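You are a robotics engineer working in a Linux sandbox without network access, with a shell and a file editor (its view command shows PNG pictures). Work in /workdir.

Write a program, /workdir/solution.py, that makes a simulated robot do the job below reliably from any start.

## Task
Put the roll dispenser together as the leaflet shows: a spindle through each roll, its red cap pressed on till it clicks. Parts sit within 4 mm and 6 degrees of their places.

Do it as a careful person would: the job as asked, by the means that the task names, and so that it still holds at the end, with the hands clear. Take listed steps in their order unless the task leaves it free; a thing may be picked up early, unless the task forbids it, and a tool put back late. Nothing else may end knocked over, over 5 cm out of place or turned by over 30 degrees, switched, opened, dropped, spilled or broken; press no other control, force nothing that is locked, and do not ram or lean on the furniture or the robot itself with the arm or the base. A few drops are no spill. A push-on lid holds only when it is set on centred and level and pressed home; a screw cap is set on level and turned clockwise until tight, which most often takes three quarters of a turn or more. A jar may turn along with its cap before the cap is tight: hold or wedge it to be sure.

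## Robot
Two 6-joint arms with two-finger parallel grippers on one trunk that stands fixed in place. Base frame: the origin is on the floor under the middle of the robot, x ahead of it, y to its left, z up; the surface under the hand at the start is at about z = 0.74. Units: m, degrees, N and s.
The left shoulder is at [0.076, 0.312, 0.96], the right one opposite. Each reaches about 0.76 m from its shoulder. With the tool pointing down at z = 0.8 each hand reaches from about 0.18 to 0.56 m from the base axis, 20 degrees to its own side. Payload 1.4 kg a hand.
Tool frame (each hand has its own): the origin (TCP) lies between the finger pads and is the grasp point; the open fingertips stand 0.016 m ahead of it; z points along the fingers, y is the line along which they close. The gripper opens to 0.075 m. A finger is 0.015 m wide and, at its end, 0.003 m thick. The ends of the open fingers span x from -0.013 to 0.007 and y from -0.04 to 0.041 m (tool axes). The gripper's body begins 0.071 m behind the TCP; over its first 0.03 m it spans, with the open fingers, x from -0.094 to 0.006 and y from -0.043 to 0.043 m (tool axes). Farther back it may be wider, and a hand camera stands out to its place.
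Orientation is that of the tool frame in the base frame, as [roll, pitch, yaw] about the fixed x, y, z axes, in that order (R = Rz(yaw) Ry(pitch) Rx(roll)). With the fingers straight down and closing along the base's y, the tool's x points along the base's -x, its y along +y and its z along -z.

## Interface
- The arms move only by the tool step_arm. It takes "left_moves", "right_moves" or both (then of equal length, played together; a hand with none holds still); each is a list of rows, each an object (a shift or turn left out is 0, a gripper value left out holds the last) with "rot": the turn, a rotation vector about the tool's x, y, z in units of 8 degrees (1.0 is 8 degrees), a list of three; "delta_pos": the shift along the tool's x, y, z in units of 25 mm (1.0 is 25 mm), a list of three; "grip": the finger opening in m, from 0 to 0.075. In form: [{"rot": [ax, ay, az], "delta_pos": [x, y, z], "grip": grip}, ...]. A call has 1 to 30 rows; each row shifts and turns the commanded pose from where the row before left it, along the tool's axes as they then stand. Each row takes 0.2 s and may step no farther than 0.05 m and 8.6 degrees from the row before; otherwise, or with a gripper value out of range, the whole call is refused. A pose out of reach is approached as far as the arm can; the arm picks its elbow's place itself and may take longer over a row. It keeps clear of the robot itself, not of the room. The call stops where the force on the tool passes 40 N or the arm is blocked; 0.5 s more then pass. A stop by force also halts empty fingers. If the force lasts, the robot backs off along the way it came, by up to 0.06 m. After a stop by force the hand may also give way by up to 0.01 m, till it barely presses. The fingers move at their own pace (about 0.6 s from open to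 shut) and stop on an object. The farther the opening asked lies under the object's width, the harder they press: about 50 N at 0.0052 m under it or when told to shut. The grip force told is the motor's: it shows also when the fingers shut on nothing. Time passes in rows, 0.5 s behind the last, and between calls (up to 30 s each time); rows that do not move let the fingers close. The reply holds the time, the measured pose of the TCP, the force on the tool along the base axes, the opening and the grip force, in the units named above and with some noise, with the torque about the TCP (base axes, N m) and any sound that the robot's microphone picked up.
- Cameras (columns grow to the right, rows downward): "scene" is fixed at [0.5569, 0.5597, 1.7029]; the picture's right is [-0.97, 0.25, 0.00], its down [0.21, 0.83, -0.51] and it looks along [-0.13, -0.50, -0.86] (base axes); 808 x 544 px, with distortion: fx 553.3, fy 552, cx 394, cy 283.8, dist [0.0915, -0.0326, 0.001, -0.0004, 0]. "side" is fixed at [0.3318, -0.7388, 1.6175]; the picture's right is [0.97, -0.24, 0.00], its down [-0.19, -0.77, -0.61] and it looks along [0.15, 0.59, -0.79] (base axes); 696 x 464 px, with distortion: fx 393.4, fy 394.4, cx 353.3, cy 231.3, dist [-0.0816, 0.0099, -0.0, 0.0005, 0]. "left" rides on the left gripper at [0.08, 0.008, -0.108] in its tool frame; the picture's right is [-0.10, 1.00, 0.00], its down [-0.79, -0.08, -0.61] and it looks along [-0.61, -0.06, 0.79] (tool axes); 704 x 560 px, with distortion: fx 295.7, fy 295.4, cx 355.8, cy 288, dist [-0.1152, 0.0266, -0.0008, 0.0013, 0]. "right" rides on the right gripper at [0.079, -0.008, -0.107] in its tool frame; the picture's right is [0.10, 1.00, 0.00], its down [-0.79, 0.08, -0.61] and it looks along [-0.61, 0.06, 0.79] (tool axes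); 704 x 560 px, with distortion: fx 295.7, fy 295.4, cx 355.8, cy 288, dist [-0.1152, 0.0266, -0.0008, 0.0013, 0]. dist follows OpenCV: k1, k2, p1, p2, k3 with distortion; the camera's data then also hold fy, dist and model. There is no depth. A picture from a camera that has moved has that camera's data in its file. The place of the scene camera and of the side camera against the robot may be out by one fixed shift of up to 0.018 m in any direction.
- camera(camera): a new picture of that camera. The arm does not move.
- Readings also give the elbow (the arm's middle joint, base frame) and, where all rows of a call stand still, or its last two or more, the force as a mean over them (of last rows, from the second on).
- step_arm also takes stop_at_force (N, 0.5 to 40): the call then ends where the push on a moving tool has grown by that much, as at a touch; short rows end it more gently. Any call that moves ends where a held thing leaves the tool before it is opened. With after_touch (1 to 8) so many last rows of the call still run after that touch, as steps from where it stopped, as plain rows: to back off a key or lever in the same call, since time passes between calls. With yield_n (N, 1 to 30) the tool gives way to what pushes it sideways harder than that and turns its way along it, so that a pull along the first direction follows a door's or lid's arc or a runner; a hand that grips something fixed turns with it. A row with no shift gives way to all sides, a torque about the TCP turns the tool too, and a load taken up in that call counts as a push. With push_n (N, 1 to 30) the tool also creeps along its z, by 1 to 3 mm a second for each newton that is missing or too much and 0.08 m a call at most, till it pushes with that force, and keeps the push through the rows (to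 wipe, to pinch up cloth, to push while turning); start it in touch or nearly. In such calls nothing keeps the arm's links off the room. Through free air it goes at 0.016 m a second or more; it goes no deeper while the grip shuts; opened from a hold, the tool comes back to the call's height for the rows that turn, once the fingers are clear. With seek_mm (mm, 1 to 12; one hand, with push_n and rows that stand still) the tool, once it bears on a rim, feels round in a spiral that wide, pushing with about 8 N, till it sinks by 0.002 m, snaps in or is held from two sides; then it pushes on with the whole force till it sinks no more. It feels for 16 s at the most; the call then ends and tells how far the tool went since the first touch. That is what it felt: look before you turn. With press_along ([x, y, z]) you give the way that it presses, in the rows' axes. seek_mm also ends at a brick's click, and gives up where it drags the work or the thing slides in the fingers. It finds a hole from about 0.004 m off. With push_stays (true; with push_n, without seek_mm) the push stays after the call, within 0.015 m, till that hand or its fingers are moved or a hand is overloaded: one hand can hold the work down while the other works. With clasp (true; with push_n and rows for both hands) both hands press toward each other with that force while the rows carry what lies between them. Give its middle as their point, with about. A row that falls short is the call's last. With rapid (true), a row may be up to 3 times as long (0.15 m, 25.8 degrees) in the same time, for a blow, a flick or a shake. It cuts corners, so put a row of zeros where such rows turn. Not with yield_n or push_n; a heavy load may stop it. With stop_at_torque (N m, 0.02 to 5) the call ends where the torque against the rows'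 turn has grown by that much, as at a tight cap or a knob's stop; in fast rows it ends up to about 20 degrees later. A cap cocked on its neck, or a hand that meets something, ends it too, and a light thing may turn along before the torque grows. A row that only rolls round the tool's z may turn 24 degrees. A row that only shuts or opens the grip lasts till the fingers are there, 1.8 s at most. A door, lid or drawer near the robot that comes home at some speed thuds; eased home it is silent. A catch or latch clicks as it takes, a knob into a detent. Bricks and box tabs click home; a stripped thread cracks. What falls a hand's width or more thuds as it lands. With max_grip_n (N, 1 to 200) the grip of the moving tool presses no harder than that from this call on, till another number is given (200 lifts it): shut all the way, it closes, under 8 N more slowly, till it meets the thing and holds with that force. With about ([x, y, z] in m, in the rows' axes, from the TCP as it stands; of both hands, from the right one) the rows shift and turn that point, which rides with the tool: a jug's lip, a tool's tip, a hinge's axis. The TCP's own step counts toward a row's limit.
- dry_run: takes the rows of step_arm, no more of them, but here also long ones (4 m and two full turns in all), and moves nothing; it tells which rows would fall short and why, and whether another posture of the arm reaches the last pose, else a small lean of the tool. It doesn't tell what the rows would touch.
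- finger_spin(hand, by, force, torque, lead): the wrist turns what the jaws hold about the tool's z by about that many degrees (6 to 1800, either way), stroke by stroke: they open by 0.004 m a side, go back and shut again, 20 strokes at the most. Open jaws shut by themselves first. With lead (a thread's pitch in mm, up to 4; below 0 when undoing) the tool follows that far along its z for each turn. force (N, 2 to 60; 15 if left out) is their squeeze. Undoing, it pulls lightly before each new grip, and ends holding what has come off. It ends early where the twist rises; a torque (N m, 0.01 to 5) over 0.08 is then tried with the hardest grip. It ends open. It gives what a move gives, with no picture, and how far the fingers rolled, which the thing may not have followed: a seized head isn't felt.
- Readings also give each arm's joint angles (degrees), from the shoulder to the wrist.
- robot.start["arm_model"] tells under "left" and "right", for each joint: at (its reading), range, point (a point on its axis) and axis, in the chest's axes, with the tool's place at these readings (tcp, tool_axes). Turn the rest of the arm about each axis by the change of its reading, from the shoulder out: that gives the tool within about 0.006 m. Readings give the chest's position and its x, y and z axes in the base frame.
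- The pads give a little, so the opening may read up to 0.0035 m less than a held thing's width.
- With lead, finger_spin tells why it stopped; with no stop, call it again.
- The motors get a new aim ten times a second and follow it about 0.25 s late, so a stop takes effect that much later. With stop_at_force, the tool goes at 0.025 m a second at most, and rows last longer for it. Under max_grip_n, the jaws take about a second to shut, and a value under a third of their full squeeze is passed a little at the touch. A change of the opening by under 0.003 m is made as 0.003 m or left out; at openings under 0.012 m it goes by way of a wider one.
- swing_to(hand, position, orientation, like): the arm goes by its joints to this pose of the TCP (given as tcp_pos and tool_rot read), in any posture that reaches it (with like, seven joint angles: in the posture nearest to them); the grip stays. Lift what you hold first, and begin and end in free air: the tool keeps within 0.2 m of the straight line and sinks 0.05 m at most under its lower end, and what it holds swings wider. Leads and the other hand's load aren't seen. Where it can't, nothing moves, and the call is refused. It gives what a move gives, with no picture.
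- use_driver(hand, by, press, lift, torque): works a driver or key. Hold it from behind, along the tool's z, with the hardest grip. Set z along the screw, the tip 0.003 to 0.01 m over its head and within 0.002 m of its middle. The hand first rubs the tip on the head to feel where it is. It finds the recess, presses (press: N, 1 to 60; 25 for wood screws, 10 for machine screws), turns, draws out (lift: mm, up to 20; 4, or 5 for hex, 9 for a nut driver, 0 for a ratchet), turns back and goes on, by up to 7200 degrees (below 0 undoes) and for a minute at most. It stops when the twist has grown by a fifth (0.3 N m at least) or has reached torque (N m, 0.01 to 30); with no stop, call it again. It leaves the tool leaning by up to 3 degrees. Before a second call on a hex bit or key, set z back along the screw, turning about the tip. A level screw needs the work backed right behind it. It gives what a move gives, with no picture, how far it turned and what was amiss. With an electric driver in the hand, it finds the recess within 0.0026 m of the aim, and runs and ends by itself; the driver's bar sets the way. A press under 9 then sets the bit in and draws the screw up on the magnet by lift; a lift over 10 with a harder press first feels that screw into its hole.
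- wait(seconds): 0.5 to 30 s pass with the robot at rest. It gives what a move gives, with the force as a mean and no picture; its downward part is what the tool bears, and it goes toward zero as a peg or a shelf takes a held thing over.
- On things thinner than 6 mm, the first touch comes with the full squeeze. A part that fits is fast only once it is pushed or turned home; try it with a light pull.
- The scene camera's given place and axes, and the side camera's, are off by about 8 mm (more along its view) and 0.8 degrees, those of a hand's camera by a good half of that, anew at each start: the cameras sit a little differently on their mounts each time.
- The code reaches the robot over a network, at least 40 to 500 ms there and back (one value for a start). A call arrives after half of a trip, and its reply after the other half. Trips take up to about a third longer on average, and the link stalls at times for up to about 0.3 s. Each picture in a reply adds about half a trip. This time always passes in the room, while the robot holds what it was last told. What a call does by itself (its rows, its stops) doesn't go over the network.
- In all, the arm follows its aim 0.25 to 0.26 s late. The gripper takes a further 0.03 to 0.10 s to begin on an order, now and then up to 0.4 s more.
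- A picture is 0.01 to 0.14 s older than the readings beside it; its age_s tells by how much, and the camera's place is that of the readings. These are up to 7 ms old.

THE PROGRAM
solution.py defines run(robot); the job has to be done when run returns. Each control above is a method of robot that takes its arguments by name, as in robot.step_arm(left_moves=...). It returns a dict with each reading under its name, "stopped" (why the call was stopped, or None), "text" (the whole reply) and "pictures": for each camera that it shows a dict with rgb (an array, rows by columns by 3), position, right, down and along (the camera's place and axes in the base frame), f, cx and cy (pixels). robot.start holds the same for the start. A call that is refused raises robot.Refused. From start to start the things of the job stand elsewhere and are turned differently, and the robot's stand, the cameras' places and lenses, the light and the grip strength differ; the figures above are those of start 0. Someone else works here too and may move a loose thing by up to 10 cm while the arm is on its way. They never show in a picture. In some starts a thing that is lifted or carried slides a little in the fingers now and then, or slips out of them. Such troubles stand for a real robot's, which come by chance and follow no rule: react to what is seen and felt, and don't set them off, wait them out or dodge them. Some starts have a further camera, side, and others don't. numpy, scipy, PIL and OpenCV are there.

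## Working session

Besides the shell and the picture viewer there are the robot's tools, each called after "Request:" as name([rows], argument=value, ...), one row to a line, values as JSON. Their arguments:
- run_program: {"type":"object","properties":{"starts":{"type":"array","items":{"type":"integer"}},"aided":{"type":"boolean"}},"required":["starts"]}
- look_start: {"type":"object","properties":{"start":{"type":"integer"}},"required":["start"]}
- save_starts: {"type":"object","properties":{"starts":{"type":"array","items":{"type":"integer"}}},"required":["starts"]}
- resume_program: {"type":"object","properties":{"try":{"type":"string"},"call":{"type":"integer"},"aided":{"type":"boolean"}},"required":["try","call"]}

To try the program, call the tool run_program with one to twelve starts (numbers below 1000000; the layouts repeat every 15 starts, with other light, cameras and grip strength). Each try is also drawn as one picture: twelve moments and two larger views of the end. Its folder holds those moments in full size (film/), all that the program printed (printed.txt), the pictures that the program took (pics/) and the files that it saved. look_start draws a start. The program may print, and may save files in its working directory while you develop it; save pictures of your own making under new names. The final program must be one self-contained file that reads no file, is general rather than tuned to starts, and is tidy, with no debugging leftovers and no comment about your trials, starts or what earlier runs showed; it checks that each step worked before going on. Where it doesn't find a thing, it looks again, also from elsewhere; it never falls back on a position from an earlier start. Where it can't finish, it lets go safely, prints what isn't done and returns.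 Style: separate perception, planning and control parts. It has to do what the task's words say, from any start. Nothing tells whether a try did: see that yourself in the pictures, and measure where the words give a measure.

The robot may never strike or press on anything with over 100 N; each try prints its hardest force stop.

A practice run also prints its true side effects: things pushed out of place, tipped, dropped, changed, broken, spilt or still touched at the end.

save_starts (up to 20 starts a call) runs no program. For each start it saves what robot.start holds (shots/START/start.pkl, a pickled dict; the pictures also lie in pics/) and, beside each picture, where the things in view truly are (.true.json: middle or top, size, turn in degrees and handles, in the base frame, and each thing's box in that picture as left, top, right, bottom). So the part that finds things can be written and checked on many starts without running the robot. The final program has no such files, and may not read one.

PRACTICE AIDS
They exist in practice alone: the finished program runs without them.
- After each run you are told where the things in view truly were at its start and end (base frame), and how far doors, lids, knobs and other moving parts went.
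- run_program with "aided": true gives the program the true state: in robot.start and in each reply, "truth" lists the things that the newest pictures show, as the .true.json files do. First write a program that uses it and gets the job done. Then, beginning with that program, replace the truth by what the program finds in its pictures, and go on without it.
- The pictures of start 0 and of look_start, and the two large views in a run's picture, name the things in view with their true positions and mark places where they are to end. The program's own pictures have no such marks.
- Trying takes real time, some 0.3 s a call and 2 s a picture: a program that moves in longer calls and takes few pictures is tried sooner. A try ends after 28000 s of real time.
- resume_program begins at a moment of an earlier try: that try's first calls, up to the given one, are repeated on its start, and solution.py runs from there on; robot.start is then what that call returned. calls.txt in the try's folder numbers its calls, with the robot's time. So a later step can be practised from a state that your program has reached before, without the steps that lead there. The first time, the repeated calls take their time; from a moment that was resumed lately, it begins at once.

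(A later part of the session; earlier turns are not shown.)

View /workdir/v/m.png

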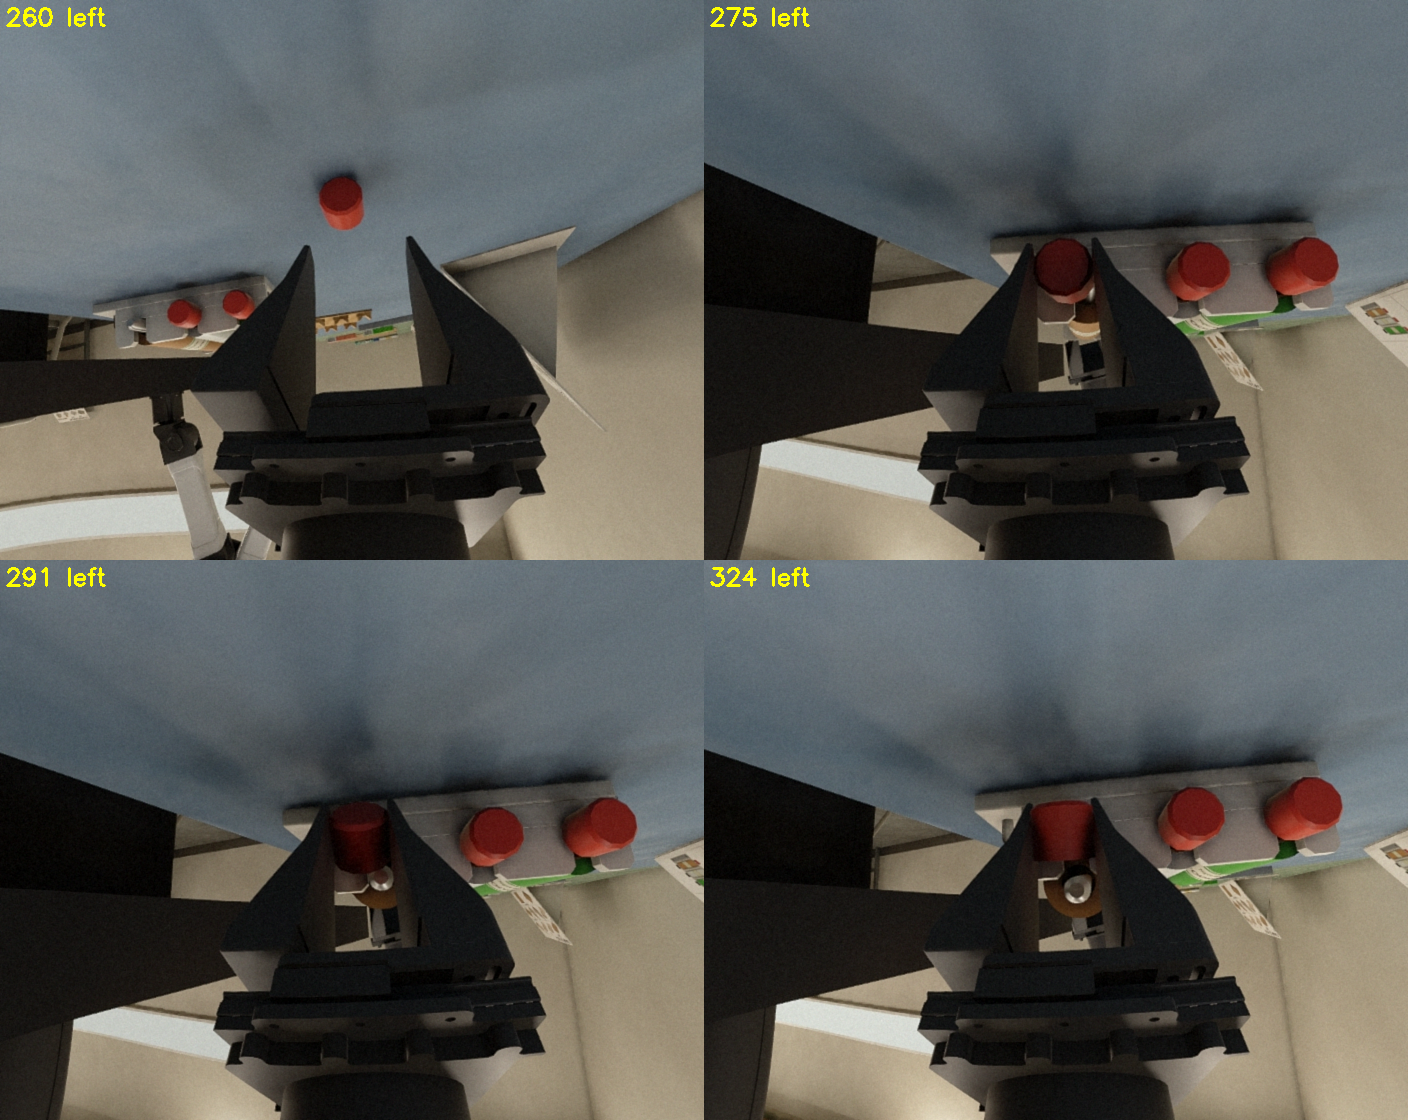

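```bash
cd /workdir; cat src/f_eyes.py
```

```text
# ======================================================================================
# Perception: finding and following the things
# ======================================================================================
# Things that look like no other, and so can show where a camera stands.
LANDMARKS = ('frame', *ROLLS, 'bar')
# Parts of these larger things can be taken for the thing, so they have to be found first.
MISTAKABLE = {'white roll': ['frame'], 'bar': ['frame', 'rest'], **dict.fromkeys(SPINDLES, ['frame', 'rest', 'bar'])}
SEARCH_YAWS = {'leaflet': range(-140, -39, 2), **dict.fromkeys(('rest', *SPINDLES), range(0, 360, 4)),
               **dict.fromkeys(('frame', 'bar', *ROLLS), range(0, 180, 4)), **dict.fromkeys(CAPS, range(0, 180, 10))}
ENDS, ON_SIDE = ((-0.1, 0, 0), (0.1, 0, 0)), spun(EX * np.pi / 2)
# What a picture shows: the things seen, those that should have been, which of those on the table
# lie where they were expected and which don't, and the belief that follows from it.
Findings = namedtuple('Findings', 'seen amiss unmoved moved outcome')


class Sweep:
    """Searches the whole table, as one picture shows it, for a shape's colours."""
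    STEP = 0.004
    XS, YS = np.arange(0.0, 1.1, STEP), np.arange(-1.1, 1.1, STEP)
    GRID = np.stack(np.meshgrid(XS, YS, [0.0], indexing='ij'), -1).reshape(-1, 3)

    def __init__(self, view, camera):
        self.view, self.to_camera, self.pixels = view, inverse(camera), {}
        blue = (self.layer(TABLE, BLUE) > 0).reshape(len(self.XS), -1).astype(np.uint8)
        top = self.GRID[cv2.morphologyEx(blue, cv2.MORPH_OPEN, np.ones((7, 7), np.uint8)).ravel() > 0, :2]
        self.low, self.high = (top.min(0), top.max(0)) if len(top) else (np.zeros(2), np.ones(2))
        low, high = np.maximum(self.low - 0.1, (0.12, -0.95)), np.minimum(self.high + 0.1, (0.9, 0.95))
        self.spots = np.flatnonzero(((self.GRID[:, :2] > low) & (self.GRID[:, :2] < high)).all(1))

    def layer(self, height, colour):
        """A plan of the colour at this height: 0.5 where it shows, -0.5 where not, 0 where hidden."""
        height = TABLE + round((height - TABLE) / 0.006) * 0.006
        if height not in self.pixels:
            self.pixels[height] = self.view.index(self.view.project(apply(self.to_camera, self.GRID + EZ * height)))
        return ((self.view.colours[colour] - 0.5) * self.view.open)[self.pixels[height]]

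    def offsets(self, points, yaw):
        cells = np.round(points @ turn(EZ * yaw).T / self.STEP).astype(int)
        return cells[:, 0] * len(self.YS) + cells[:, 1]

    @staticmethod
    def mean(layer, spots, offsets):
        return layer.take(spots + offsets[:, None], mode='clip').mean(0)

    def candidates(self, shape, lie, yaws, count=6):
        patches = [(apply(lie, points), colour) for points, colour in shape.patches]
        layers = [self.layer(points[:, 2].mean(), colour) for points, colour in patches]
        corners = apply(lie, np.vstack(shape.corners))
        low, high, main = corners.min(0) - 0.007, corners.max(0) + 0.007, patches[0][1]
        shares = lattice(*[np.linspace(0, 1, 7)] * 2, [0])
        ring = low + shares[(shares[:, :2] % 1 == 0).any(1)] * (high - low)
        around = np.minimum(self.layer(TABLE, main), self.layer(min(high[2] - 0.007, TABLE + 0.05), main))
        size = (high - low)[:2]
        stride = 2 if size.min() > 0.05 else 1
        spots = self.spots[(self.spots % len(self.YS) % stride == 0) & (self.spots // len(self.YS) % stride == 0)]
        found = []
        for yaw in yaws:
            offsets = [self.offsets(points, yaw) for points, _ in patches]
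            left = spots
            for pair in offsets[0][[[1, -2], [2, -1]]]:
                left = left[self.mean(layers[0], left, pair) > 0.1]
            inside = np.mean([self.mean(layer, left, o) for layer, o in zip(layers, offsets)], 0)
            score = 2 * inside if patches[-1][1] == BLUE else inside - self.mean(around, left, self.offsets(ring, yaw))
            found += [(score[k], left[k], yaw) for k in np.argsort(-score)[:30] if score[k] > 0.3]
        chosen, apart = [], np.clip(0.4 * size.min(), 0.025, 0.05)
        for _, spot, yaw in sorted(found, reverse=True):
            if len(chosen) < count and all(norm(self.GRID[spot] - p) > apart for p, _ in chosen):
                chosen.append((self.GRID[spot], yaw))
        return [flat_pose(*p, yaw) @ lie for p, yaw in chosen]


class Hunt:
    """Searches round a point for a long thing that may lie on others, by the edges that no known thing explains."""
    SHIFTS = lattice(*[np.arange(-0.16, 0.161, 0.005)] * 2, [0])

    def __init__(self, fitter, camera):
        self.fitter, self.to_camera, view = fitter, inverse(camera), fitter.view
        known = np.zeros_like(view.open)
        for shape, T in fitter.others:
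            others = [other for other in fitter.others if other[1] is not T]
            known[view.index(view.project(apply(T, Fitter(view, shape, others).visible(T).point)))] = 1
        self.strange = view.open * (1 - cv2.dilate(known, np.ones((5, 5), np.uint8)))
        slopes = [cv2.Sobel(view.contrast, cv2.CV_32F, 1 - k, k) / 8 for k in (0, 1)]
        angles = np.arange(12) * np.pi / 12
        across = np.array([norm(slopes[0] * np.cos(angle) + slopes[1] * np.sin(angle), axis=2) for angle in angles])
        clear = np.maximum(across - np.roll(across, 6, 0), 0) * self.strange
        widened = [cv2.dilate(layer / (layer + 2), np.ones((3, 3))) for layer in clear]
        self.edges = np.array([cv2.GaussianBlur(layer, (0, 0), 1.5) for layer in widened])

    def candidates(self, lies, count=8):
        view, shifts, found = self.fitter.view, self.SHIFTS[:, None] @ self.to_camera[:3, :3].T, []
        for lie in lies:
            T = self.to_camera @ lie
            edges = self.fitter.shape.outline(inverse(T)[:3, 3])
            edges = subset(edges, edges.outward.any(1))
            edges = subset(edges, self.fitter.random.permutation(len(edges.point))[:40])
            normals = self.fitter.laid(edges, T)[1]
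            pixels = view.project(apply(T, edges.point) + shifts)
            bins = np.round(np.arctan2(normals[:, 1], normals[:, 0]) * 12 / np.pi).astype(int) % 12
            inside, outside = (view.suits(pixels + way * normals, edges.colour) * view.shows(pixels) for way in (-3, 3))
            scores = (self.edges[(bins, *view.index(pixels))] + 0.3 * inside - 0.2 * outside).mean(1)
            for points, colour in self.fitter.shape.patches:
                pixels = view.project(apply(T, points) + shifts)
                scores += 0.2 * (view.suits(pixels, colour) * view.shows(pixels)).mean(1)
            found += [(scores[k], shifted(lie, self.SHIFTS[k])) for k in np.argsort(-scores)[:5]]
        chosen = []
        for _, T in sorted(found, key=lambda entry: -entry[0]):
            apart = [norm(apply(T, ENDS) - apply(other, ENDS), axis=1).max() for other in chosen]
            if len(chosen) < count and min(apart, default=1) > 0.03:
                chosen.append(T)
        return chosen

    def is_new(self, T):
        """Whether enough edges of the thing at this pose, in the camera's frame, are not those of known things."""
        pixels = self.fitter.view.project(apply(T, self.fitter.visible(T).point))
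        return self.strange[self.fitter.view.index(pixels)].mean() > 0.3


class Eyes:
    """Brings each new picture into the belief."""

    def __init__(self, belief):
        self.belief = belief
        self.given_mount, self.table_tone, self.calibrated = {}, {}, set()
        self.absences = dict.fromkeys(THINGS, 0)

    def see(self, name, picture, tool=None, wanted=()):
        """Follows the known things, searches for the others, and returns those that it saw.

        Where things aren't at their places, it first tries whether a wrong place of the camera explains that.
        A thing that is wanted or should show, and still isn't seen, is searched for, too.
        """
        belief, camera = self.belief, f'camera {name}'
        self.place_camera(name, picture, tool)
        view = View(picture, self.table_tone.get(name))
        self.table_tone[name] = view.table_tone
        if name in HANDS and name not in self.calibrated and not belief.load(name):
            self.calibrate(name, view)
        self.cover_robot(view, camera)
        before = belief.snapshot()
        findings = self.follow_all(view, camera, wanted)
        if len(findings.moved) >= 2 or self.is_astray(findings):
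            belief.restore(before)
            self.realign(name, view)
            rival = self.follow_all(view, camera, wanted)
            if self.is_astray(findings) or len(rival.unmoved) >= len(findings.unmoved) + 2:
                findings = rival
        if self.is_astray(findings):
            belief.restore(before)
            return set()
        belief.restore(findings.outcome)
        seen, amiss = findings[:2]
        self.note_absences(view, camera, seen)
        if belief.known() and min(self.doubt(thing, camera) for thing in belief.known()) > 0.015:
            return seen
        sweep = Sweep(view, belief.pose(camera))
        for thing in THINGS:
            sought = thing not in belief.parent or thing in amiss and belief.parent[thing] in (None, 'rest')
            anyhow = name in HANDS and thing in belief.fallen and thing not in CAPS
            if sought and (self.hunt if anyhow else self.search)(thing, sweep, camera):
                seen.add(thing)
        if name == 'scene':
            belief.table_top = sweep.low, sweep.high
        for cap in seen.intersection(CAPS):
            if belief.parent[cap] is None:
                self.tell_ends(cap, view, camera)
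        return seen

    def place_camera(self, name, picture, tool):
        belief, camera = self.belief, f'camera {name}'
        axes = np.c_[picture['right'], picture['down'], picture['along']]
        given = pose(picture['position'], Rotation.from_matrix(axes).as_matrix())
        if name not in HANDS:
            if not belief.knows(camera):
                belief.put(camera, None, given, spread(10, 0.8))
        elif name in self.given_mount:
            belief.set_reading(name, given @ inverse(self.given_mount[name]))
        else:
            self.given_mount[name] = inverse(tool) @ given
            belief.put(camera, name, self.given_mount[name], spread(4.5, 0.4))

    def calibrate(self, hand, view):
        belief, camera = self.belief, f'camera {hand}'
        sighting = Fitter(view, FingerEdges(belief.opening[hand])).fit(*belief.expected(hand, camera), spread(0.3, 0.3))
        if sighting and sighting.matched > 0.7:
            belief.learn(hand, camera, sighting)
            self.calibrated.add(hand)

    def cover_robot(self, view, camera):
        belief = self.belief
        to_camera = inverse(belief.pose(camera))
        for corners in mount_shape().corners:
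            view.cover(apply(to_camera, lattice(*np.linspace(corners.min(0), corners.max(0), 8).T)))
        for hand in HANDS:
            own = camera == f'camera {hand}'
            for corners in belief.gripper(hand).corners[:-1 if own else None]:
                points = np.vstack([corners, (corners[:, None] + corners).reshape(-1, 3) / 2])
                view.cover(apply(to_camera @ belief.pose(hand), points))
            if not own:
                centres = belief.balls(hand, belief.joints(hand))
                balls = apply(to_camera, centres[:, None] + ARM_RADIUS * unit(lattice(*[(-1, 0, 1)] * 3)))
                for pair in zip(balls, balls[1:]):
                    view.cover(np.vstack(pair))

    def fitter(self, thing, view, camera, shape=None):
        """Given a shape for the thing with all that it bears, that hides nothing of it."""
        belief = self.belief
        to_camera = inverse(belief.pose(camera))
        others = [name for name in belief.known() if name != thing and not (shape and belief.parent[name] == thing)]
        others = [(belief.shapes[name], to_camera @ belief.pose(name)) for name in others]
        return Fitter(view, shape or belief.shapes[thing], others)

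    def whole_shape(self, thing):
        """The frame moves with the parts on it; the rest is searched for once, while the spindles lie on it."""
        belief = self.belief
        parts = [(belief.shapes[name], belief.local[name]) for name in belief.children(thing)]
        return rest_shape(True) if thing == 'rest' else Assembly(belief.shapes[thing], parts)

    def doubt(self, thing, camera):
        return np.sqrt(np.trace(self.belief.expected(thing, camera)[1][:3, :3]))

    def follow_all(self, view, camera, wanted):
        belief, seen = self.belief, {}
        things = [thing for thing in belief.known() if self.is_in_view(thing, view, camera)]
        due = [thing for thing in things
               if thing != 'rest' and (thing in wanted or self.should_show(thing, view, camera))]

        def rank(thing):
            if thing not in LANDMARKS:
                return 1 + (thing in ('leaflet', 'rest'))
            sighting = self.sight(thing, view, camera, False)
            return -sighting.matched ** 2 * sighting.share * (1.5 if thing == 'frame' else 1) if sighting else 0
        things.sort(key=rank)
        for may_have_moved, thing in itertools.product((False, True), things):
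            if thing not in seen and belief.knows(thing):
                unmistakable = seen or thing in LANDMARKS or self.doubt(thing, camera) < 0.012
                if unmistakable and self.follow(thing, view, camera, may_have_moved):
                    seen[thing] = may_have_moved
        loose = {thing for thing in (*seen, *due) if belief.parent[thing] is None and thing != 'leaflet'}
        moved = {thing for thing in loose if seen.get(thing, True)}
        return Findings(set(seen), set(due) - set(seen), loose - moved, moved, belief.snapshot())

    def realign(self, name, view):
        """Doubts the camera's place, and finds it roughly by fitting all things as one shape."""
        belief, camera = self.belief, f'camera {name}'
        if name in HANDS:
            belief.loosen(f'joints {name}', np.eye(6) * (1.2 * DEG) ** 2)
        else:
            belief.loosen(camera, spread(6, 0.6))
        first, *others = [thing for thing in belief.known()
                          if thing not in ('leaflet', 'rest') and belief.parent[thing] not in HANDS]
        parts = [(belief.shapes[thing], belief.relative(thing, first)[0]) for thing in others]
        scene = Assembly(belief.shapes[first], parts)
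        sighting = Fitter(view, scene).fit(*belief.expected(first, camera), spread(2, 0.4))
        if sighting and sighting.matched > 0.55:
            belief.learn(first, camera, sighting)

    @staticmethod
    def is_astray(findings):
        """Where most things fail to show, the camera's place is wrong rather than theirs."""
        return len(findings.amiss & {*ROLLS, *CAPS}) > max(1, len(findings.seen & {'frame', *ROLLS, *CAPS}))

    def is_in_view(self, thing, view, camera):
        belief = self.belief
        if belief.parent[thing] in HANDS:
            return thing not in SPINDLES or camera != f'camera {belief.parent[thing]}'
        points = np.vstack([points for points, _ in belief.shapes[thing].patches])
        return view.shows(view.project(apply(belief.relative(thing, camera)[0], points))).any()

    def sight(self, thing, view, camera, may_have_moved):
        """A believable sighting of a known thing near its place, or None."""
        belief = self.belief
        expected, cov = belief.expected(thing, camera)
        axes = twist_turn((inverse(belief.pose(camera)) @ belief.pose(belief.parent[thing]))[:3, :3])
        shape = self.whole_shape(thing) if may_have_moved and thing == 'frame' else None
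        fitter = self.fitter(thing, view, camera, shape)
        sighting = fitter.fit(expected, cov + axes @ belief.play(thing, may_have_moved) @ axes.T, self.floor(thing))
        strict = may_have_moved or belief.parent[thing] not in HANDS and self.doubt(thing, camera) > 0.01
        return sighting if self.believable(sighting, strict) else None

    def follow(self, thing, view, camera, may_have_moved):
        """Returns whether it saw the thing; a poor match at the old place yields to a good one nearby."""
        belief = self.belief
        sighting = self.sight(thing, view, camera, may_have_moved)
        if sighting is None:
            return False
        if not may_have_moved and belief.parent[thing] is None and thing in LANDMARKS and sighting.matched < 0.72:
            rival = self.sight(thing, view, camera, True)
            if rival and rival.matched > sighting.matched + 0.1 and norm((rival.pose - sighting.pose)[:3, 3]) > 0.004:
                return False
        play = belief.play(thing, may_have_moved)
        belief.loosen(thing, play)
        if belief.surprise(thing, camera, sighting) > 22:
            belief.loosen(thing, -play)
            return False
        before = belief.snapshot()
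        belief.learn(thing, camera, sighting)
        if belief.is_in_a_wall(thing):
            belief.restore(before)
            belief.loosen('frame', belief.play('frame', True))
            belief.learn(thing, camera, sighting)
        return True

    @staticmethod
    def believable(sighting, strict):
        if sighting is None or sighting.coloured < (0.35 if sighting.matched > 0.8 else 0.55) or sighting.ends < 0.46:
            return False
        if strict:
            return sighting.matched > 0.64 and sighting.count >= 30 and sighting.share > 0.4
        return sighting.matched > 0.5 and sighting.count >= 20

    @staticmethod
    def floor(thing):
        """The least error of a sighting; the leaflet's sheet is only roughly known."""
        return spread(6, 1.5) if thing == 'leaflet' else spread(0.25, 0.1)

    def should_show(self, thing, view, camera):
        points = apply(self.belief.relative(thing, camera)[0], self.belief.shapes[thing].patches[0][0])
        return self.fitter(thing, view, camera).in_plain_view(points).mean() > 0.7

    def note_absences(self, view, camera, seen):
        """Forgets a thing whose place shows empty; a part on the frame only after several such pictures."""
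        belief = self.belief
        for thing in belief.known():
            parent = belief.parent.get(thing)
            if thing in seen:
                self.absences[thing] = 0
            elif belief.knows(thing) and thing != 'rest' and (parent in (None, 'rest') or parent in seen):
                self.absences[thing] += self.is_gone(thing, view, camera)
                if self.absences[thing] > (2 if parent == 'frame' else 0):
                    self.absences[thing] = 0
                    belief.forget(thing)

    def is_gone(self, thing, view, camera):
        """Whether a thing's place lies in plain view and shows neither its colour nor its edges."""
        fitter, (expected, cov) = self.fitter(thing, view, camera), self.belief.expected(thing, camera)
        deviation = np.sqrt(np.diag(cov)[:3])
        points, colour = fitter.shape.patches[0]
        points = apply(expected, points)
        plain = fitter.in_plain_view(points)
        if norm(deviation) > 0.02 or plain.mean() < 0.5:
            return False
        shifts = lattice((-2, -1, 0, 1, 2), (-2, -1, 0, 1, 2), [0]) * deviation
        if view.suits(view.project(points[plain] + shifts[:, None]), colour).mean(1).max() > 0.45:
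            return False
        sighting = fitter.fit(expected, cov)
        return sighting is not None and sighting.matched < 0.7

    def places(self, thing, sweep):
        """Groups of poses at which a thing may lie, the likeliest first."""
        belief = self.belief
        if not all(map(belief.knows, MISTAKABLE.get(thing, ()))):
            return
        lies = [stance(thing)]
        if thing in SPINDLES:
            yield from ([T] for T in belief.pose('rest') @ REST_SLOTS if not self.is_taken(thing, T, False))
            lies.append(pose(EZ * TABLE) @ REST_SLOTS[1])
        quarters = 4 if thing in ('frame', *CAPS) else 1
        for k, lie in enumerate(lies):
            for place in sweep.candidates(self.whole_shape(thing), lie, np.array(SEARCH_YAWS[thing]) * DEG):
                if not self.is_taken(thing, place, k == 0):
                    group = [nudged(place, np.r_[0, 0, 0, EZ * quarter * np.pi / 2]) for quarter in range(quarters)]
                    if thing in CAPS and thing in belief.fallen:
                        group.append(pose((*place[:2, 3], TABLE + CAP_HALF), UPRIGHT))
                    yield group

    def search(self, thing, sweep, camera):
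        belief, before = self.belief, self.belief.snapshot()
        for group in self.places(thing, sweep):
            found = [self.try_place(thing, T, sweep.view, camera) for T in group]
            if any(found):
                sighting, T = max(filter(None, found), key=lambda entry: entry[0].evidence)
                belief.forget(thing)
                belief.put(thing, None, T, lying(60, 30))
                belief.learn(thing, camera, sighting)
                for spindle, slot in zip(SPINDLES, REST_SLOTS) if thing == 'rest' else ():
                    belief.put(spindle, 'rest', slot, spread((2, 0.7, 0.7), 0.3))
                return True
        belief.restore(before)
        return False

    def try_place(self, thing, T, view, camera):
        """A good sighting near a pose on the table, and that pose bettered; or None."""
        belief = self.belief
        for _ in range(2):
            belief.put(thing, None, T, lying(8, 20 if thing in CAPS else 5))
            fitter = self.fitter(thing, view, camera, self.whole_shape(thing))
            sighting = fitter.fit(*self.around(thing, camera), self.floor(thing))
            if sighting is None or sighting.matched < 0.35:
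                return None
            seen = belief.pose(camera) @ sighting.pose
            T = nudged(T, twist_between(T, seen) * (1, 1, 0, 0, 0, 1))
            good = sighting.matched > (0.64 if thing in ('frame', 'rest') else 0.7)
            if self.believable(sighting, True) and good and sighting.matched * sighting.share > 0.42:
                whole = thing not in ('rest', *SPINDLES) or fitter.shows_patch(sighting.pose, 1)
                on_table = T[2, 3] < stance(thing)[2, 3] + 0.005
                return (sighting, T) if whole and not self.is_taken(thing, seen, on_table) else None
        return None

    def hunt(self, thing, sweep, camera):
        """The same for a long thing that has fallen, and may lie anyhow."""
        belief, before = self.belief, self.belief.snapshot()
        belief.forget(thing)
        hunt, middle = Hunt(self.fitter(thing, sweep.view, camera), belief.pose(camera)), belief.lost_at[thing]
        for cradle in range(3) if thing in ROLLS and belief.knows('frame') else ():
            if not belief.seated(set(ROLLS) - {thing}, cradle):
                belief.put(thing, 'frame', on_axis(cradle), spread((4, 1, 1), 0.5))
                sighting = self.sight(thing, sweep.view, camera, False)
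                if self.believable(sighting, True) and sighting.matched > 0.75:
                    belief.learn(thing, camera, sighting)
                    del belief.fallen[thing]
                    return True
        yaws = np.arange(0, 360 if thing in SPINDLES else 180, 5) * DEG
        lies = flat_pose(*middle[:2], stance(thing)[2, 3] + 0.02, yaws)
        places = hunt.candidates(lies) + sweep.candidates(belief.shapes[thing], stance(thing), yaws, 3)
        places += [T @ ON_SIDE for T in places if thing == 'bar']
        found = [self.try_fallen(thing, T, hunt, camera) for T in places]
        if not any(found):
            belief.restore(before)
            return False
        sighting, T = max(filter(None, found), key=lambda entry: entry[0].evidence)
        belief.put(thing, None, T, 4 * tumbled(T))
        belief.learn(thing, camera, sighting)
        return True

    def try_fallen(self, thing, T, hunt, camera):
        """Betters a fit in wider and narrower tries, while it stays promising."""
        belief, best = self.belief, None
        for least, width in ((0.3, 1), (0.45, 0.4), (0.55, 1), (0.6, 0.4), (0.7, 0.7), (0.7, 0.2)):
            belief.put(thing, None, T, width ** 2 * tumbled(T))
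            sighting = hunt.fitter.fit(*self.around(thing, camera))
            if sighting and (best is None or sighting.evidence > best.evidence):
                best, T = sighting, belief.pose(camera) @ sighting.pose
            if best is None or not least < best.matched < 0.9:
                break
        if not self.believable(best, True) or best.matched < (0.77 if thing in SPINDLES else 0.7):
            return None
        whole = best.matched * best.share > 0.55 and (thing not in SPINDLES or hunt.fitter.shows_patch(best.pose, 1))
        low = -0.02 < T[2, 3] - stance(thing)[2, 3] < 0.09
        return (best, T) if whole and low and hunt.is_new(best.pose) else None

    def around(self, thing, camera):
        """The pose to fit a candidate from: its place in the picture is known, its tilt and distance less so."""
        expected, cov = self.belief.expected(thing, camera)
        ray = unit(expected[:3, 3])
        across = np.c_[np.eye(3) - np.outer(ray, ray), np.zeros((3, 3))]
        cov = cov - cov @ across.T @ np.linalg.solve(across @ cov @ across.T + np.eye(3) * 0.008 ** 2, across @ cov)
        return expected, cov

    def is_taken(self, thing, T, on_table=True):
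        """Whether another thing fills that place or, for a thing that is to lie on the table, the room under it."""
        belief = self.belief
        points = apply(T, belief.shapes[thing].patches[0][0])
        levels = [points, points * (1, 1, 0) + EZ * (TABLE + 0.004)] if on_table else [points]
        others = [name for name in belief.known()
                  if thing not in (name, belief.parent[name]) and (on_table or name != 'rest')]
        return any((belief.shapes[name].distance(apply(inverse(belief.pose(name)), level)) < 0.006).mean() > 0.4
                   for name in others for level in levels)

    def tell_ends(self, cap, view, camera):
        """The bore is darker than the rim round it; the closed end is even."""
        belief = self.belief
        T = belief.relative(cap, camera)[0]
        slant = -unit(T[:3, 3]) @ T[:3, 0]
        bore_size = abs(slant) * 0.012 * view.focus[0] / T[2, 3]
        ring = np.array([turn(EX * angle) @ EY for angle in np.arange(12) * np.pi / 6])
        middle, rim = (apply(T, EX * np.sign(slant) * CAP_HALF + ring * radius) for radius in (0.002, 0.01))
        if bore_size > 3.5 and self.fitter(cap, view, camera).in_plain_view(middle).all():
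            ratio = np.median(view.redness(view.project(middle))) / np.median(view.redness(view.project(rim)))
            vote = (ramp(ratio, 0.85, 0.72) - 0.7 * ramp(ratio, 0.86, 0.94)) * ramp(bore_size, 3, 8)
            belief.mouth_votes[cap] += vote * np.sign(slant)
            if belief.mouth_votes[cap] < 0:
                belief.mouth_votes[cap] *= -1
                belief.local[cap] = belief.local[cap] @ HALF_TURN
```

```bash
cd /workdir; cat src/h_work.py
```

```text
# ======================================================================================
# Planning: how each part is held, and where it goes
# ======================================================================================
SPINDLE_STOP, SPINDLE_HOME, SPINDLE_START, CAP_HOME, CAP_START = 0.002, 0.004, 0.258, -0.127, -0.152
BAR_SEAT = pose((0, PEG_ROW, PLATE_TOP + 0.011))
ABOVE = 0.05
# How far the fingers open where a part sits among the others on the frame.
ROLL_RELEASE, END_RELEASE, BAR_RELEASE = 0.053, 0.042, 0.026
Hold = namedtuple('Hold', 'width opening force')
HOLDS = {'frame': Hold(0.008, 0.03, 200), 'bar': Hold(0.02, 0.036, 200),
         **dict.fromkeys(ROLLS, Hold(0.044, 0.058, 20)), **dict.fromkeys(SPINDLES + CAPS, Hold(0.027, 0.044, 200))}


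def end_grasps(side, table):
    """Grasps of a knob or cap in which the fingers point toward the frame but stay off its wall."""
    poses = [grasp_pose(side * along * MM, side * pitch * DEG, flip, 0.006) for along, pitch, flip, _ in table]
    return Grasps(np.array(poses), np.array(table)[:, 3])


def wall_grasps():
    """The frame is drawn by the tooth of a wall that is nearest to its middle."""
    grasps = grasps_of([0], range(-30, 31, 10), 0.0)
    teeth = [pose((side * 0.109, -0.008, 0.04), turn(EZ * np.pi / 2)) for side in (1, -1)]
    return Grasps(np.vstack([tooth @ grasps.poses for tooth in teeth]), np.tile(grasps.costs, 2))


KNOB_GRASPS = end_grasps(1, [(125.5, 25, 0, 0), (130, 33, 1, 0.3), (124.5, 16, 0, 0.2), (128, 40, 1, 0.6),
                             (124, 6, 0, 0.5), (124.5, -5, 0, 0.9), (126.5, 33, 0, 1)])
CAP_GRASPS = end_grasps(-1, [(2, 33, 1, 0), (6, 33, 0, 0.3), (1.5, 22, 1, 0.3), (4, 40, 0, 0.6),
                             (1.5, 10, 1, 0.7), (1.5, -2, 1, 1.2), (2.5, 42, 1, 1.3)])
# The hands and grasps that fit a part, and the wider choice of grasps that serves to shift it.
FITTING = {'frame': (HANDS, wall_grasps()), 'bar': (HANDS, grasps_of((-25, 0, 25), range(-27, 28, 9), 0.012)),
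           **dict.fromkeys(ROLLS, (HANDS, grasps_of(range(-30, 31, 15), range(-36, 37, 9), 0.008))),
           **dict.fromkeys(SPINDLES, (['right'], KNOB_GRASPS)), **dict.fromkeys(CAPS, (['left'], CAP_GRASPS))}
SHIFTING = {'bar': grasps_of(range(-80, 81, 20), range(-45, 46, 9), 0.009, 40),
            **dict.fromkeys(ROLLS, grasps_of(range(-80, 81, 20), range(-45, 46, 9), 0.008)),
            **dict.fromkeys(SPINDLES, grasps_of([123], range(-36, 37, 9), 0.006, 200)),
            **dict.fromkeys(CAPS, grasps_of([0], range(-45, 46, 9), 0.006))}
TIPPING = grasps_of([0], (-60, -55, -50, 50, 55, 60), 0.006)


def spindle_pose(cradle, x, knob_up, tip_up):
    """A spindle's pose in the frame's own axes, with its two ends so much above a cradle's axis."""
    slope = (knob_up - tip_up) / (KNOB_FACE + SPINDLE_HALF)
    return on_axis(cradle, x, tip_up + slope * SPINDLE_HALF) @ spun(EY * -slope)


def with_tip_moved(spindle, shift):
    """A spindle's pose, swung about its knob."""
    knob = apply(spindle, EX * KNOB_FACE)
    return pose(knob) @ spun(np.cross(shift, EX) / (KNOB_FACE + SPINDLE_HALF)) @ pose(-knob) @ spindle


def stands_on_end(belief, name):
    return abs(belief.pose(name)[2, 0]) > 0.8


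def pick_station(belief, name):
    """Where a thing lies now; the bar can be taken a little askew, as the jaws then square it."""
    most_lean = 0 if name == 'frame' else 18 if name == 'bar' else 180 if stands_on_end(belief, name) else 42
    cramped = name in ROLLS and (belief.parent[name] == 'frame' or name in belief.fallen)
    opening = ROLL_RELEASE if cramped else HOLDS[name].opening
    lifts = (0,) if most_lean == 0 else (0, 3, 6, 9) if name in ROLLS else (0, 3, 6) if name == 'bar' else (0, 2, 4)
    return round_station([[levelled(belief.pose(name))]], [0], opening, (), most_lean, lifts)


def seat_station(belief, name, seat):
    """A roll or the bar is lowered onto its seat in the frame, either way round."""
    places = [belief.pose('frame') @ seat @ way_round for way_round in BOTH_WAYS]
    opening, most_lean = (BAR_RELEASE, 0) if name == 'bar' else (ROLL_RELEASE, 42)
    return round_station([[T, shifted(T, EZ * ABOVE)] for T in places], [0, 0], opening, (name,), most_lean)


# A spindle's way, from home back to where it sets out: its x, and how far its tip rides above the axis.
# The tip enters the near slot high, sinks to its bottom to meet the roll's core, and rises for the far slot.
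LANE_STOPS = np.array([(4, 0.5), (13, 4), (22, 5.5), (41, 5.5), (110, 3), (170, 1), (213, -1),
                       (227, -2), (239, -2.5), (239, 8.5), (258, 8.5)]) * MM
Lane = namedtuple('Lane', 'home past_far_slot in_far_slot before_far_slot deep midway '
                          'entered at_core sunk in_slot start raised')


def lane_station(belief, name, cradle):
    """The poses of that way; the knob rides high where it has to."""
    frame, rows, costs = belief.pose('frame'), [], []
    space = Space(belief, 'right', (name, 'frame', *ROLLS))
    for rise in (0, 1, 2):
        knob_ups = np.interp(LANE_STOPS[:, 0], (0.01, 0.04, 0.16), (0.001, 0.002 + 0.002 * rise, 0.002 + 0.007 * rise))
        row = [frame @ spindle_pose(cradle, x, knob_up, tip_up) for (x, tip_up), knob_up in zip(LANE_STOPS, knob_ups)]
        rows.append(row + [shifted(row[-1], EZ * 0.035)])
        costs.append(0.3 * rise + narrowness(space.gaps(row, thing_skin(belief.shapes[name])).min()))
    return round_station(rows, costs, END_RELEASE, (name,), 30)


def cap_station(belief, name, cradle):
    stops = (CAP_HOME, 0), (CAP_START, 0), (CAP_START, 0.03)
    places = [belief.pose('frame') @ on_axis(cradle, x, up) for x, up in stops]
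    return round_station([places], [0], END_RELEASE, (name, belief.seated(SPINDLES, cradle)), 30)


def plan_hook(belief, name):
    """A hand, and the two poses between which its shut fingers draw a thing nearer."""
    T, (half, radius, _) = levelled(belief.pose(name)), belief.shapes[name].high / MM
    if T[:2, 1] @ (T[:2, 3] - shoulder('left' if T[1, 3] > 0 else 'right')[:2]) < 0:
        T = T @ HALF_TURN
    alongs = (-70, 0, 70) if half > 70 else [0]
    table = lattice(alongs, radius + np.arange(8, 33, 4), (-6, -2, 2, 5), range(20, 56, 5), (0, 15, 165, 180, 195, 345))
    poses = [pose(np.array([x, y, z]) * MM) @ pose(R=turn(EX * lean * DEG) @ turn(EZ * spin * DEG) @ TOOL_DOWN)
             @ pose(EZ * -0.016) for x, y, z, lean, spin in table]
    clear = Space(belief, 'right').hand_gaps(T @ poses, 0.0, far=0.008) > 2 * MM
    grasps = Grasps(np.array(poses)[clear], (table[:, 1] / 20 + table[:, 2] / 4 + table[:, 3] / 30)[clear])
    row = [T @ pose(EY * -way) for way in (0, 0.04, 0.075)]
    choice = choose_grasp(belief, HANDS, grasps, [Station(np.array([row]), np.zeros(1), 0.0, (name,))])
    return choice and (choice.hand, row[0] @ choice.grasp, row[-1] @ choice.grasp)


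# ======================================================================================
# Planning: room to work in
# ======================================================================================
# Areas in the frame's own axes (middle, half size): under the frame, at the spindles' way in,
# along all of their lane, and where the caps are pressed on.
FOOTPRINT = (0.0, 0.0), (0.113, 0.104)
GATE = (0.143, 0.016), (0.03, 0.088)
LANE = (0.265, 0.016), (0.152, 0.088)
CAP_SIDE = (-0.185, 0.016), (0.075, 0.088)
LEANS = (-22, -11, 0, 11, 22)
Slide = namedtuple('Slide', 'cost way in_the_way')


def outside(areas, sites, points):
    """How far points stay outside the areas of a frame at one site or at many."""
    local = (points[..., :2] - sites[..., None, :2, 3]) @ sites[..., :2, :2]
    return np.min([(np.abs(local - middle) - half).max(-1) for middle, half in areas], 0)


def inside_table(belief, points):
    low, high = belief.table_top
    return np.minimum(points[..., :2] - low, high - points[..., :2]).min(-1)


def ground_plan(belief, names):
    skins = [apply(belief.pose(name), thing_skin(belief.shapes[name])) for name in names]
    points = np.vstack([*skins, np.zeros((1, 3))])
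    points = points[points[:, 2] < TABLE + 0.12]
    return points[np.unique(np.round(points[:, :2] / 0.012), axis=0, return_index=True)[1]]


def lying_about(belief, names):
    return [name for name in names if belief.knows(name) and belief.parent[name] is None]


def fixtures(belief):
    """What stays where it is: the leaflet, the rest and the spindles on it."""
    return lying_about(belief, ('leaflet', 'rest')) + belief.children('rest')


def frame_gaps(belief, sites, names):
    """How far the things stay from a frame at each of the sites."""
    return outside([FOOTPRINT], sites, ground_plan(belief, names)).min(-1)


def edge_gaps(belief, sites):
    """How far its corners stay inside the table's edge and in front of the robot's platform."""
    corners = lattice((-1, 1), (-1, 1), [0]) * (*FOOTPRINT[1], 0)
    corners = np.swapaxes(sites[..., :3, :3] @ corners.T + sites[..., :3, 3:], -1, -2)
    return np.minimum(inside_table(belief, corners) + 0.025, corners[..., 0] - 0.165).min(-1)


def in_lanes(belief, sites, name):
    """Whether a thing lies where the spindles or the caps come in."""
    return (outside([LANE, CAP_SIDE], sites, ground_plan(belief, [name])).min(-1) < 0.015) & (name not in ROLLS)


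def loose_things(belief):
    return lying_about(belief, (*ROLLS, *SPINDLES, *CAPS, 'bar'))


def rooms_along(belief, hands, rows, grasps, leans=LEANS):
    """The joints' least room along rows of poses, for each hand and grasp, at the lean that suits it best."""
    tools = np.array([[spun(EX * lean * DEG) @ grasp for grasp in grasps] for lean in leans])
    slant = 18 * DEG * (1 + tools[:, :, 2, 2])
    return np.concatenate([(belief.joints_for(hand, rows[..., None, None, :, :] @ tools)[1].min(-3) - slant).max(-2)
                           for hand in hands], -1)


def fitting_rooms(belief, name, sites):
    """The same for fitting a part: by site of the frame, by cradle that it may go to, and by hand and grasp."""
    if name in SPINDLES + CAPS:
        xs = (CAP_HOME, CAP_START) if name in CAPS else (SPINDLE_HOME, 0.09, 0.18, SPINDLE_START)
        rows = [[on_axis(cradle, x, 0.01) for x in xs] for cradle in (0, 2)]
    else:
        seat = BAR_SEAT if name == 'bar' else on_axis(ROLLS.index(name))
        rows = [[seat, shifted(seat, EZ * HOVER)]]
    hands, grasps = FITTING[name]
    leans = LEANS if name in SPINDLES + CAPS else [0]
    return rooms_along(belief, hands, sites[:, None, None] @ rows, usual_grasps(grasps), leans)


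def work_costs(belief, sites):
    """How near to their limits the joints come at each site of the frame, and how many parts need two grasps."""
    rooms, costs = [], np.zeros(len(sites))
    for names in (SPINDLES, CAPS, ['bar'], ROLLS[:1]):
        hands, grasps = FITTING[names[0]]
        fits = fitting_rooms(belief, names[0], sites)
        rooms.append(fits.max(2).min(1))
        for name in filter(belief.knows, names):
            picks = rooms_along(belief, hands, belief.pose(name)[None], usual_grasps(grasps))
            costs += 0.8 * ramp(np.minimum(fits, picks).max(2), 7 * DEG, 0).mean(1)
    room = np.min(rooms, 0)
    return np.where(room > DEG, costs + 4 * ramp(room, 14 * DEG, DEG) ** 2, np.inf)


def site_costs(belief, sites):
    """What speaks against doing the job at each site: the table's edge, fixtures, and the arms' reach."""
    fixed = ground_plan(belief, fixtures(belief))
    gap, gate, lane = (outside(areas, sites, fixed).min(1) for areas in ([FOOTPRINT], [GATE, CAP_SIDE], [LANE]))
    gap = np.minimum(gap, edge_gaps(belief, sites))
    costs = 3 * ramp(gap, 0.045, 0.015) ** 2 + 3 * ramp(gate, 0.05, 0.0) ** 2 + ramp(lane, 0.025, 0.0)
    costs[(gap < 0.015) | (gate < 0)] = np.inf
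    for batch in np.array_split(np.flatnonzero(np.isfinite(costs)), 10):
        costs[batch] += work_costs(belief, sites[batch])
    return costs + 0.3 * sum(in_lanes(belief, sites, name) for name in loose_things(belief))


def plan_slide(belief, site):
    """The best way to slide the frame to a site, round a corner if need be, and what has to be shifted first."""
    start = belief.pose('frame')
    short = wrap(heading(site) - heading(start))
    angles = [short] + [short - np.copysign(2 * np.pi, short)] * bool(abs(short) > 120 * DEG)
    table = lattice(*[np.arange(-3, 4) * 0.035] * 2, (0.05, 0.5, 0.95), angles)
    corners = np.c_[(start[:2, 3] + site[:2, 3]) / 2 + table[:, :2], table[:, 2] * table[:, 3]]
    ends = np.c_[np.tile(site[:2, 3], (len(table), 1)), table[:, 3]]
    states = np.concatenate([np.linspace(np.r_[start[:2, 3], 0], corners, 11), np.linspace(corners, ends, 11)[1:]])
    ways = flat_pose(states[..., 0], states[..., 1], TABLE, heading(start) + states[..., 2])

    def judged(gaps, least):
        return (gaps < min(gaps[0, 0] - 3 * MM, least)).any(0), 2 * (ramp(gaps, 0.035, 0.01) ** 2).mean(0)
    blocked, costs = judged(np.minimum(frame_gaps(belief, ways, fixtures(belief)), edge_gaps(belief, ways)), 0.014)
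    costs += np.where(blocked, np.inf, 1.5 * norm(np.diff(states, axis=0) * (1, 1, 0.1), axis=2).sum(0))
    hits = {}
    for name in loose_things(belief):
        hits[name], tight = judged(frame_gaps(belief, ways, [name]), 0.02)
        costs += np.where(hits[name], 0.7, tight)
    best = np.argmin(costs)
    return Slide(costs[best], ways[:, best], [name for name in hits if hits[name][best]])


def slide_station(slide):
    """All of a slide or, where no one grasp can follow it that far, its first part."""
    rows = [slide.way[np.linspace(last, 0, 21).round().astype(int)] for last in (20, 15, 11, 7)]
    costs = np.array([0, 3, 3.5, 4]) + (0 if np.isfinite(slide.cost) else np.inf)
    return Station(np.array(rows), costs, HOLDS['frame'].opening, ('frame', *slide.in_the_way))


def choose_site(belief):
    """Where the frame had best stand, so that one hand can work at each of its ends."""
    now = belief.pose('frame')
    x, y, yaw = lattice(range(320, 531, 15), range(-260, 381, 20), range(-120, -59, 6)).T
    sites = np.vstack([[now], flat_pose(x * MM, y * MM, TABLE, yaw * DEG)])
    costs = site_costs(belief, sites)
    guesses = costs + 1.5 * norm(sites[:, :2, 3] - now[:2, 3], axis=1)
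    guesses += 0.7 * sum(frame_gaps(belief, sites, [name]) < 0.02 for name in loose_things(belief))
    tried, best = [], (costs[0] - 0.4, now)
    for k in np.argsort(guesses):
        if guesses[k] >= best[0] or len(tried) > 15:
            break
        if all(norm(sites[k, :2, 3] - place) > 0.025 for place in tried):
            tried.append(sites[k, :2, 3])
            slide = plan_slide(belief, sites[k])
            stations = [pick_station(belief, 'frame')._replace(skip=slide.in_the_way), slide_station(slide)]
            if costs[k] + slide.cost < best[0] and choose_grasp(belief, *FITTING['frame'], stations):
                best = costs[k] + slide.cost, sites[k]
    return best[1]


def free_spots(belief, name, sites):
    """Poses of a thing on the table that are clear of the work at the frame's sites, and their room."""
    shape = belief.shapes[name]
    x, y, yaw = lattice(range(250, 581, 30), range(-600, 601, 30), range(0, 360, 30)).T
    spots = flat_pose(x * MM, y * MM, 0, yaw * DEG) @ stance(name)
    axis = spots[:, None, :3, 3] + spots[:, None, :3, 0] * np.linspace(shape.low[0], shape.high[0], 9)[:, None]
    others = [other for other in belief.known() if other != name and belief.parent[other] not in HANDS]
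    taken = cKDTree(ground_plan(belief, others)[:, :2])
    gaps = [taken.query(axis[..., :2])[0], inside_table(belief, axis) - 0.01, axis[..., 0] - 0.18]
    gaps += [outside([FOOTPRINT], site, axis) - 0.015 for site in sites]
    for area, parts in ((LANE, SPINDLES), (GATE, CAPS), (CAP_SIDE, CAPS)):
        if name not in ROLLS and any(belief.parent.get(part) != 'frame' for part in parts):
            gaps.append(outside([area], sites[-1], axis))
    gap = np.min(gaps, (0, 2)) - shape.high[1]
    return spots[gap > 0.024], gap[gap > 0.024]


def spot_station(belief, name, sites, targets=()):
    """The best free spots to which a thing can be brought, and from which it can go on to the frame.

    The frame is to stand at the last of the sites; the targets, where known, are the thing's stations there.
    """
    def linked(hands, grasps, elsewhere):
        rooms = [rooms_along(belief, hands, spots[:, None], backed(grasps, way), [0]) for way in (0, HOVER)]
        return np.min(rooms, 0) - 5 * np.maximum(min(elsewhere.max(), 7 * DEG) - elsewhere, 0)
    now, (spots, gap) = belief.pose(name), free_spots(belief, name, sites)
    if belief.parent[name] in HANDS:
        there = linked([belief.parent[name]], upright_grasp(belief.local[name])[None], np.zeros(1))
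    else:
        grasps = usual_grasps(SHIFTING[name])
        there = linked(HANDS, grasps, rooms_along(belief, HANDS, levelled(now)[None], grasps))
    hands, grasps = FITTING[name][0], usual_grasps(FITTING[name][1])
    fits = fitting_rooms(belief, name, sites[-1][None])[0].min(0)
    if targets:
        choices = [choose_grasp(belief, [hand], one_grasp(grasp), targets) for hand in hands for grasp in grasps]
        fits = np.array([(8 - choice.cost if choice else -20) * DEG for choice in choices])
    onward = linked(hands, grasps, fits)
    way = norm(spots[:, :2, 3] - now[:2, 3], axis=1)
    costs = 2 * ramp(gap, 0.06, 0.024) ** 2 + 1.5 * way + 3 * (way < 0.06) * (spots[:, :3, 0] @ now[:3, 0] > 0.9)
    costs += 2 * ramp(onward.max(1), 14 * DEG, 0) ** 2 + 10 * ramp(onward.max(1), 2 * DEG, -30 * DEG)
    order = np.argsort(costs + 12 * ramp(there.max(1), 6 * DEG, -10 * DEG))
    yaws = np.arctan2(spots[order, 1, 0], spots[order, 0, 0]).round(2)
    best = order[sorted({*range(16), *(k for yaw in set(yaws) for k in np.flatnonzero(yaws == yaw)[:2])})]
    tools = spots[best] @ grasps[onward[best].argmax(1) % len(grasps)]
    tight = ramp(Space(belief, hands[0], (name,)).hand_gaps(tools, HOLDS[name].opening, 9), 0.012, 0.002)
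    rows = [[spots[k], shifted(spots[k], EZ * ABOVE)] for k in best]
    return round_station(rows, costs[best] + 5 * tight, HOLDS[name].opening, (name,), 0 if name == 'bar' else 18)


def tipping_station(belief, name):
    """Free spots at which a cap or the bar is set down on an edge, from which it falls onto its proper side."""
    tilt, lift, opening = (EY * 27 * DEG, 0.006, 0.036) if name in CAPS else (EX * 55 * DEG, 0.006, 0.027)
    spots, gaps = free_spots(belief, name, [belief.pose('frame')])
    costs = 2 * ramp(gaps, 0.07, 0.024) ** 2 + 3 * norm(spots[:, :2, 3] - belief.pose(name)[:2, 3], axis=1)
    places = np.concatenate([shifted(spots, EZ * lift) @ spun(way * tilt) for way in (1, -1)])
    return Station(np.stack([places, shifted(places, EZ * ABOVE)], 1), np.tile(costs, 2), opening, (name,))
```

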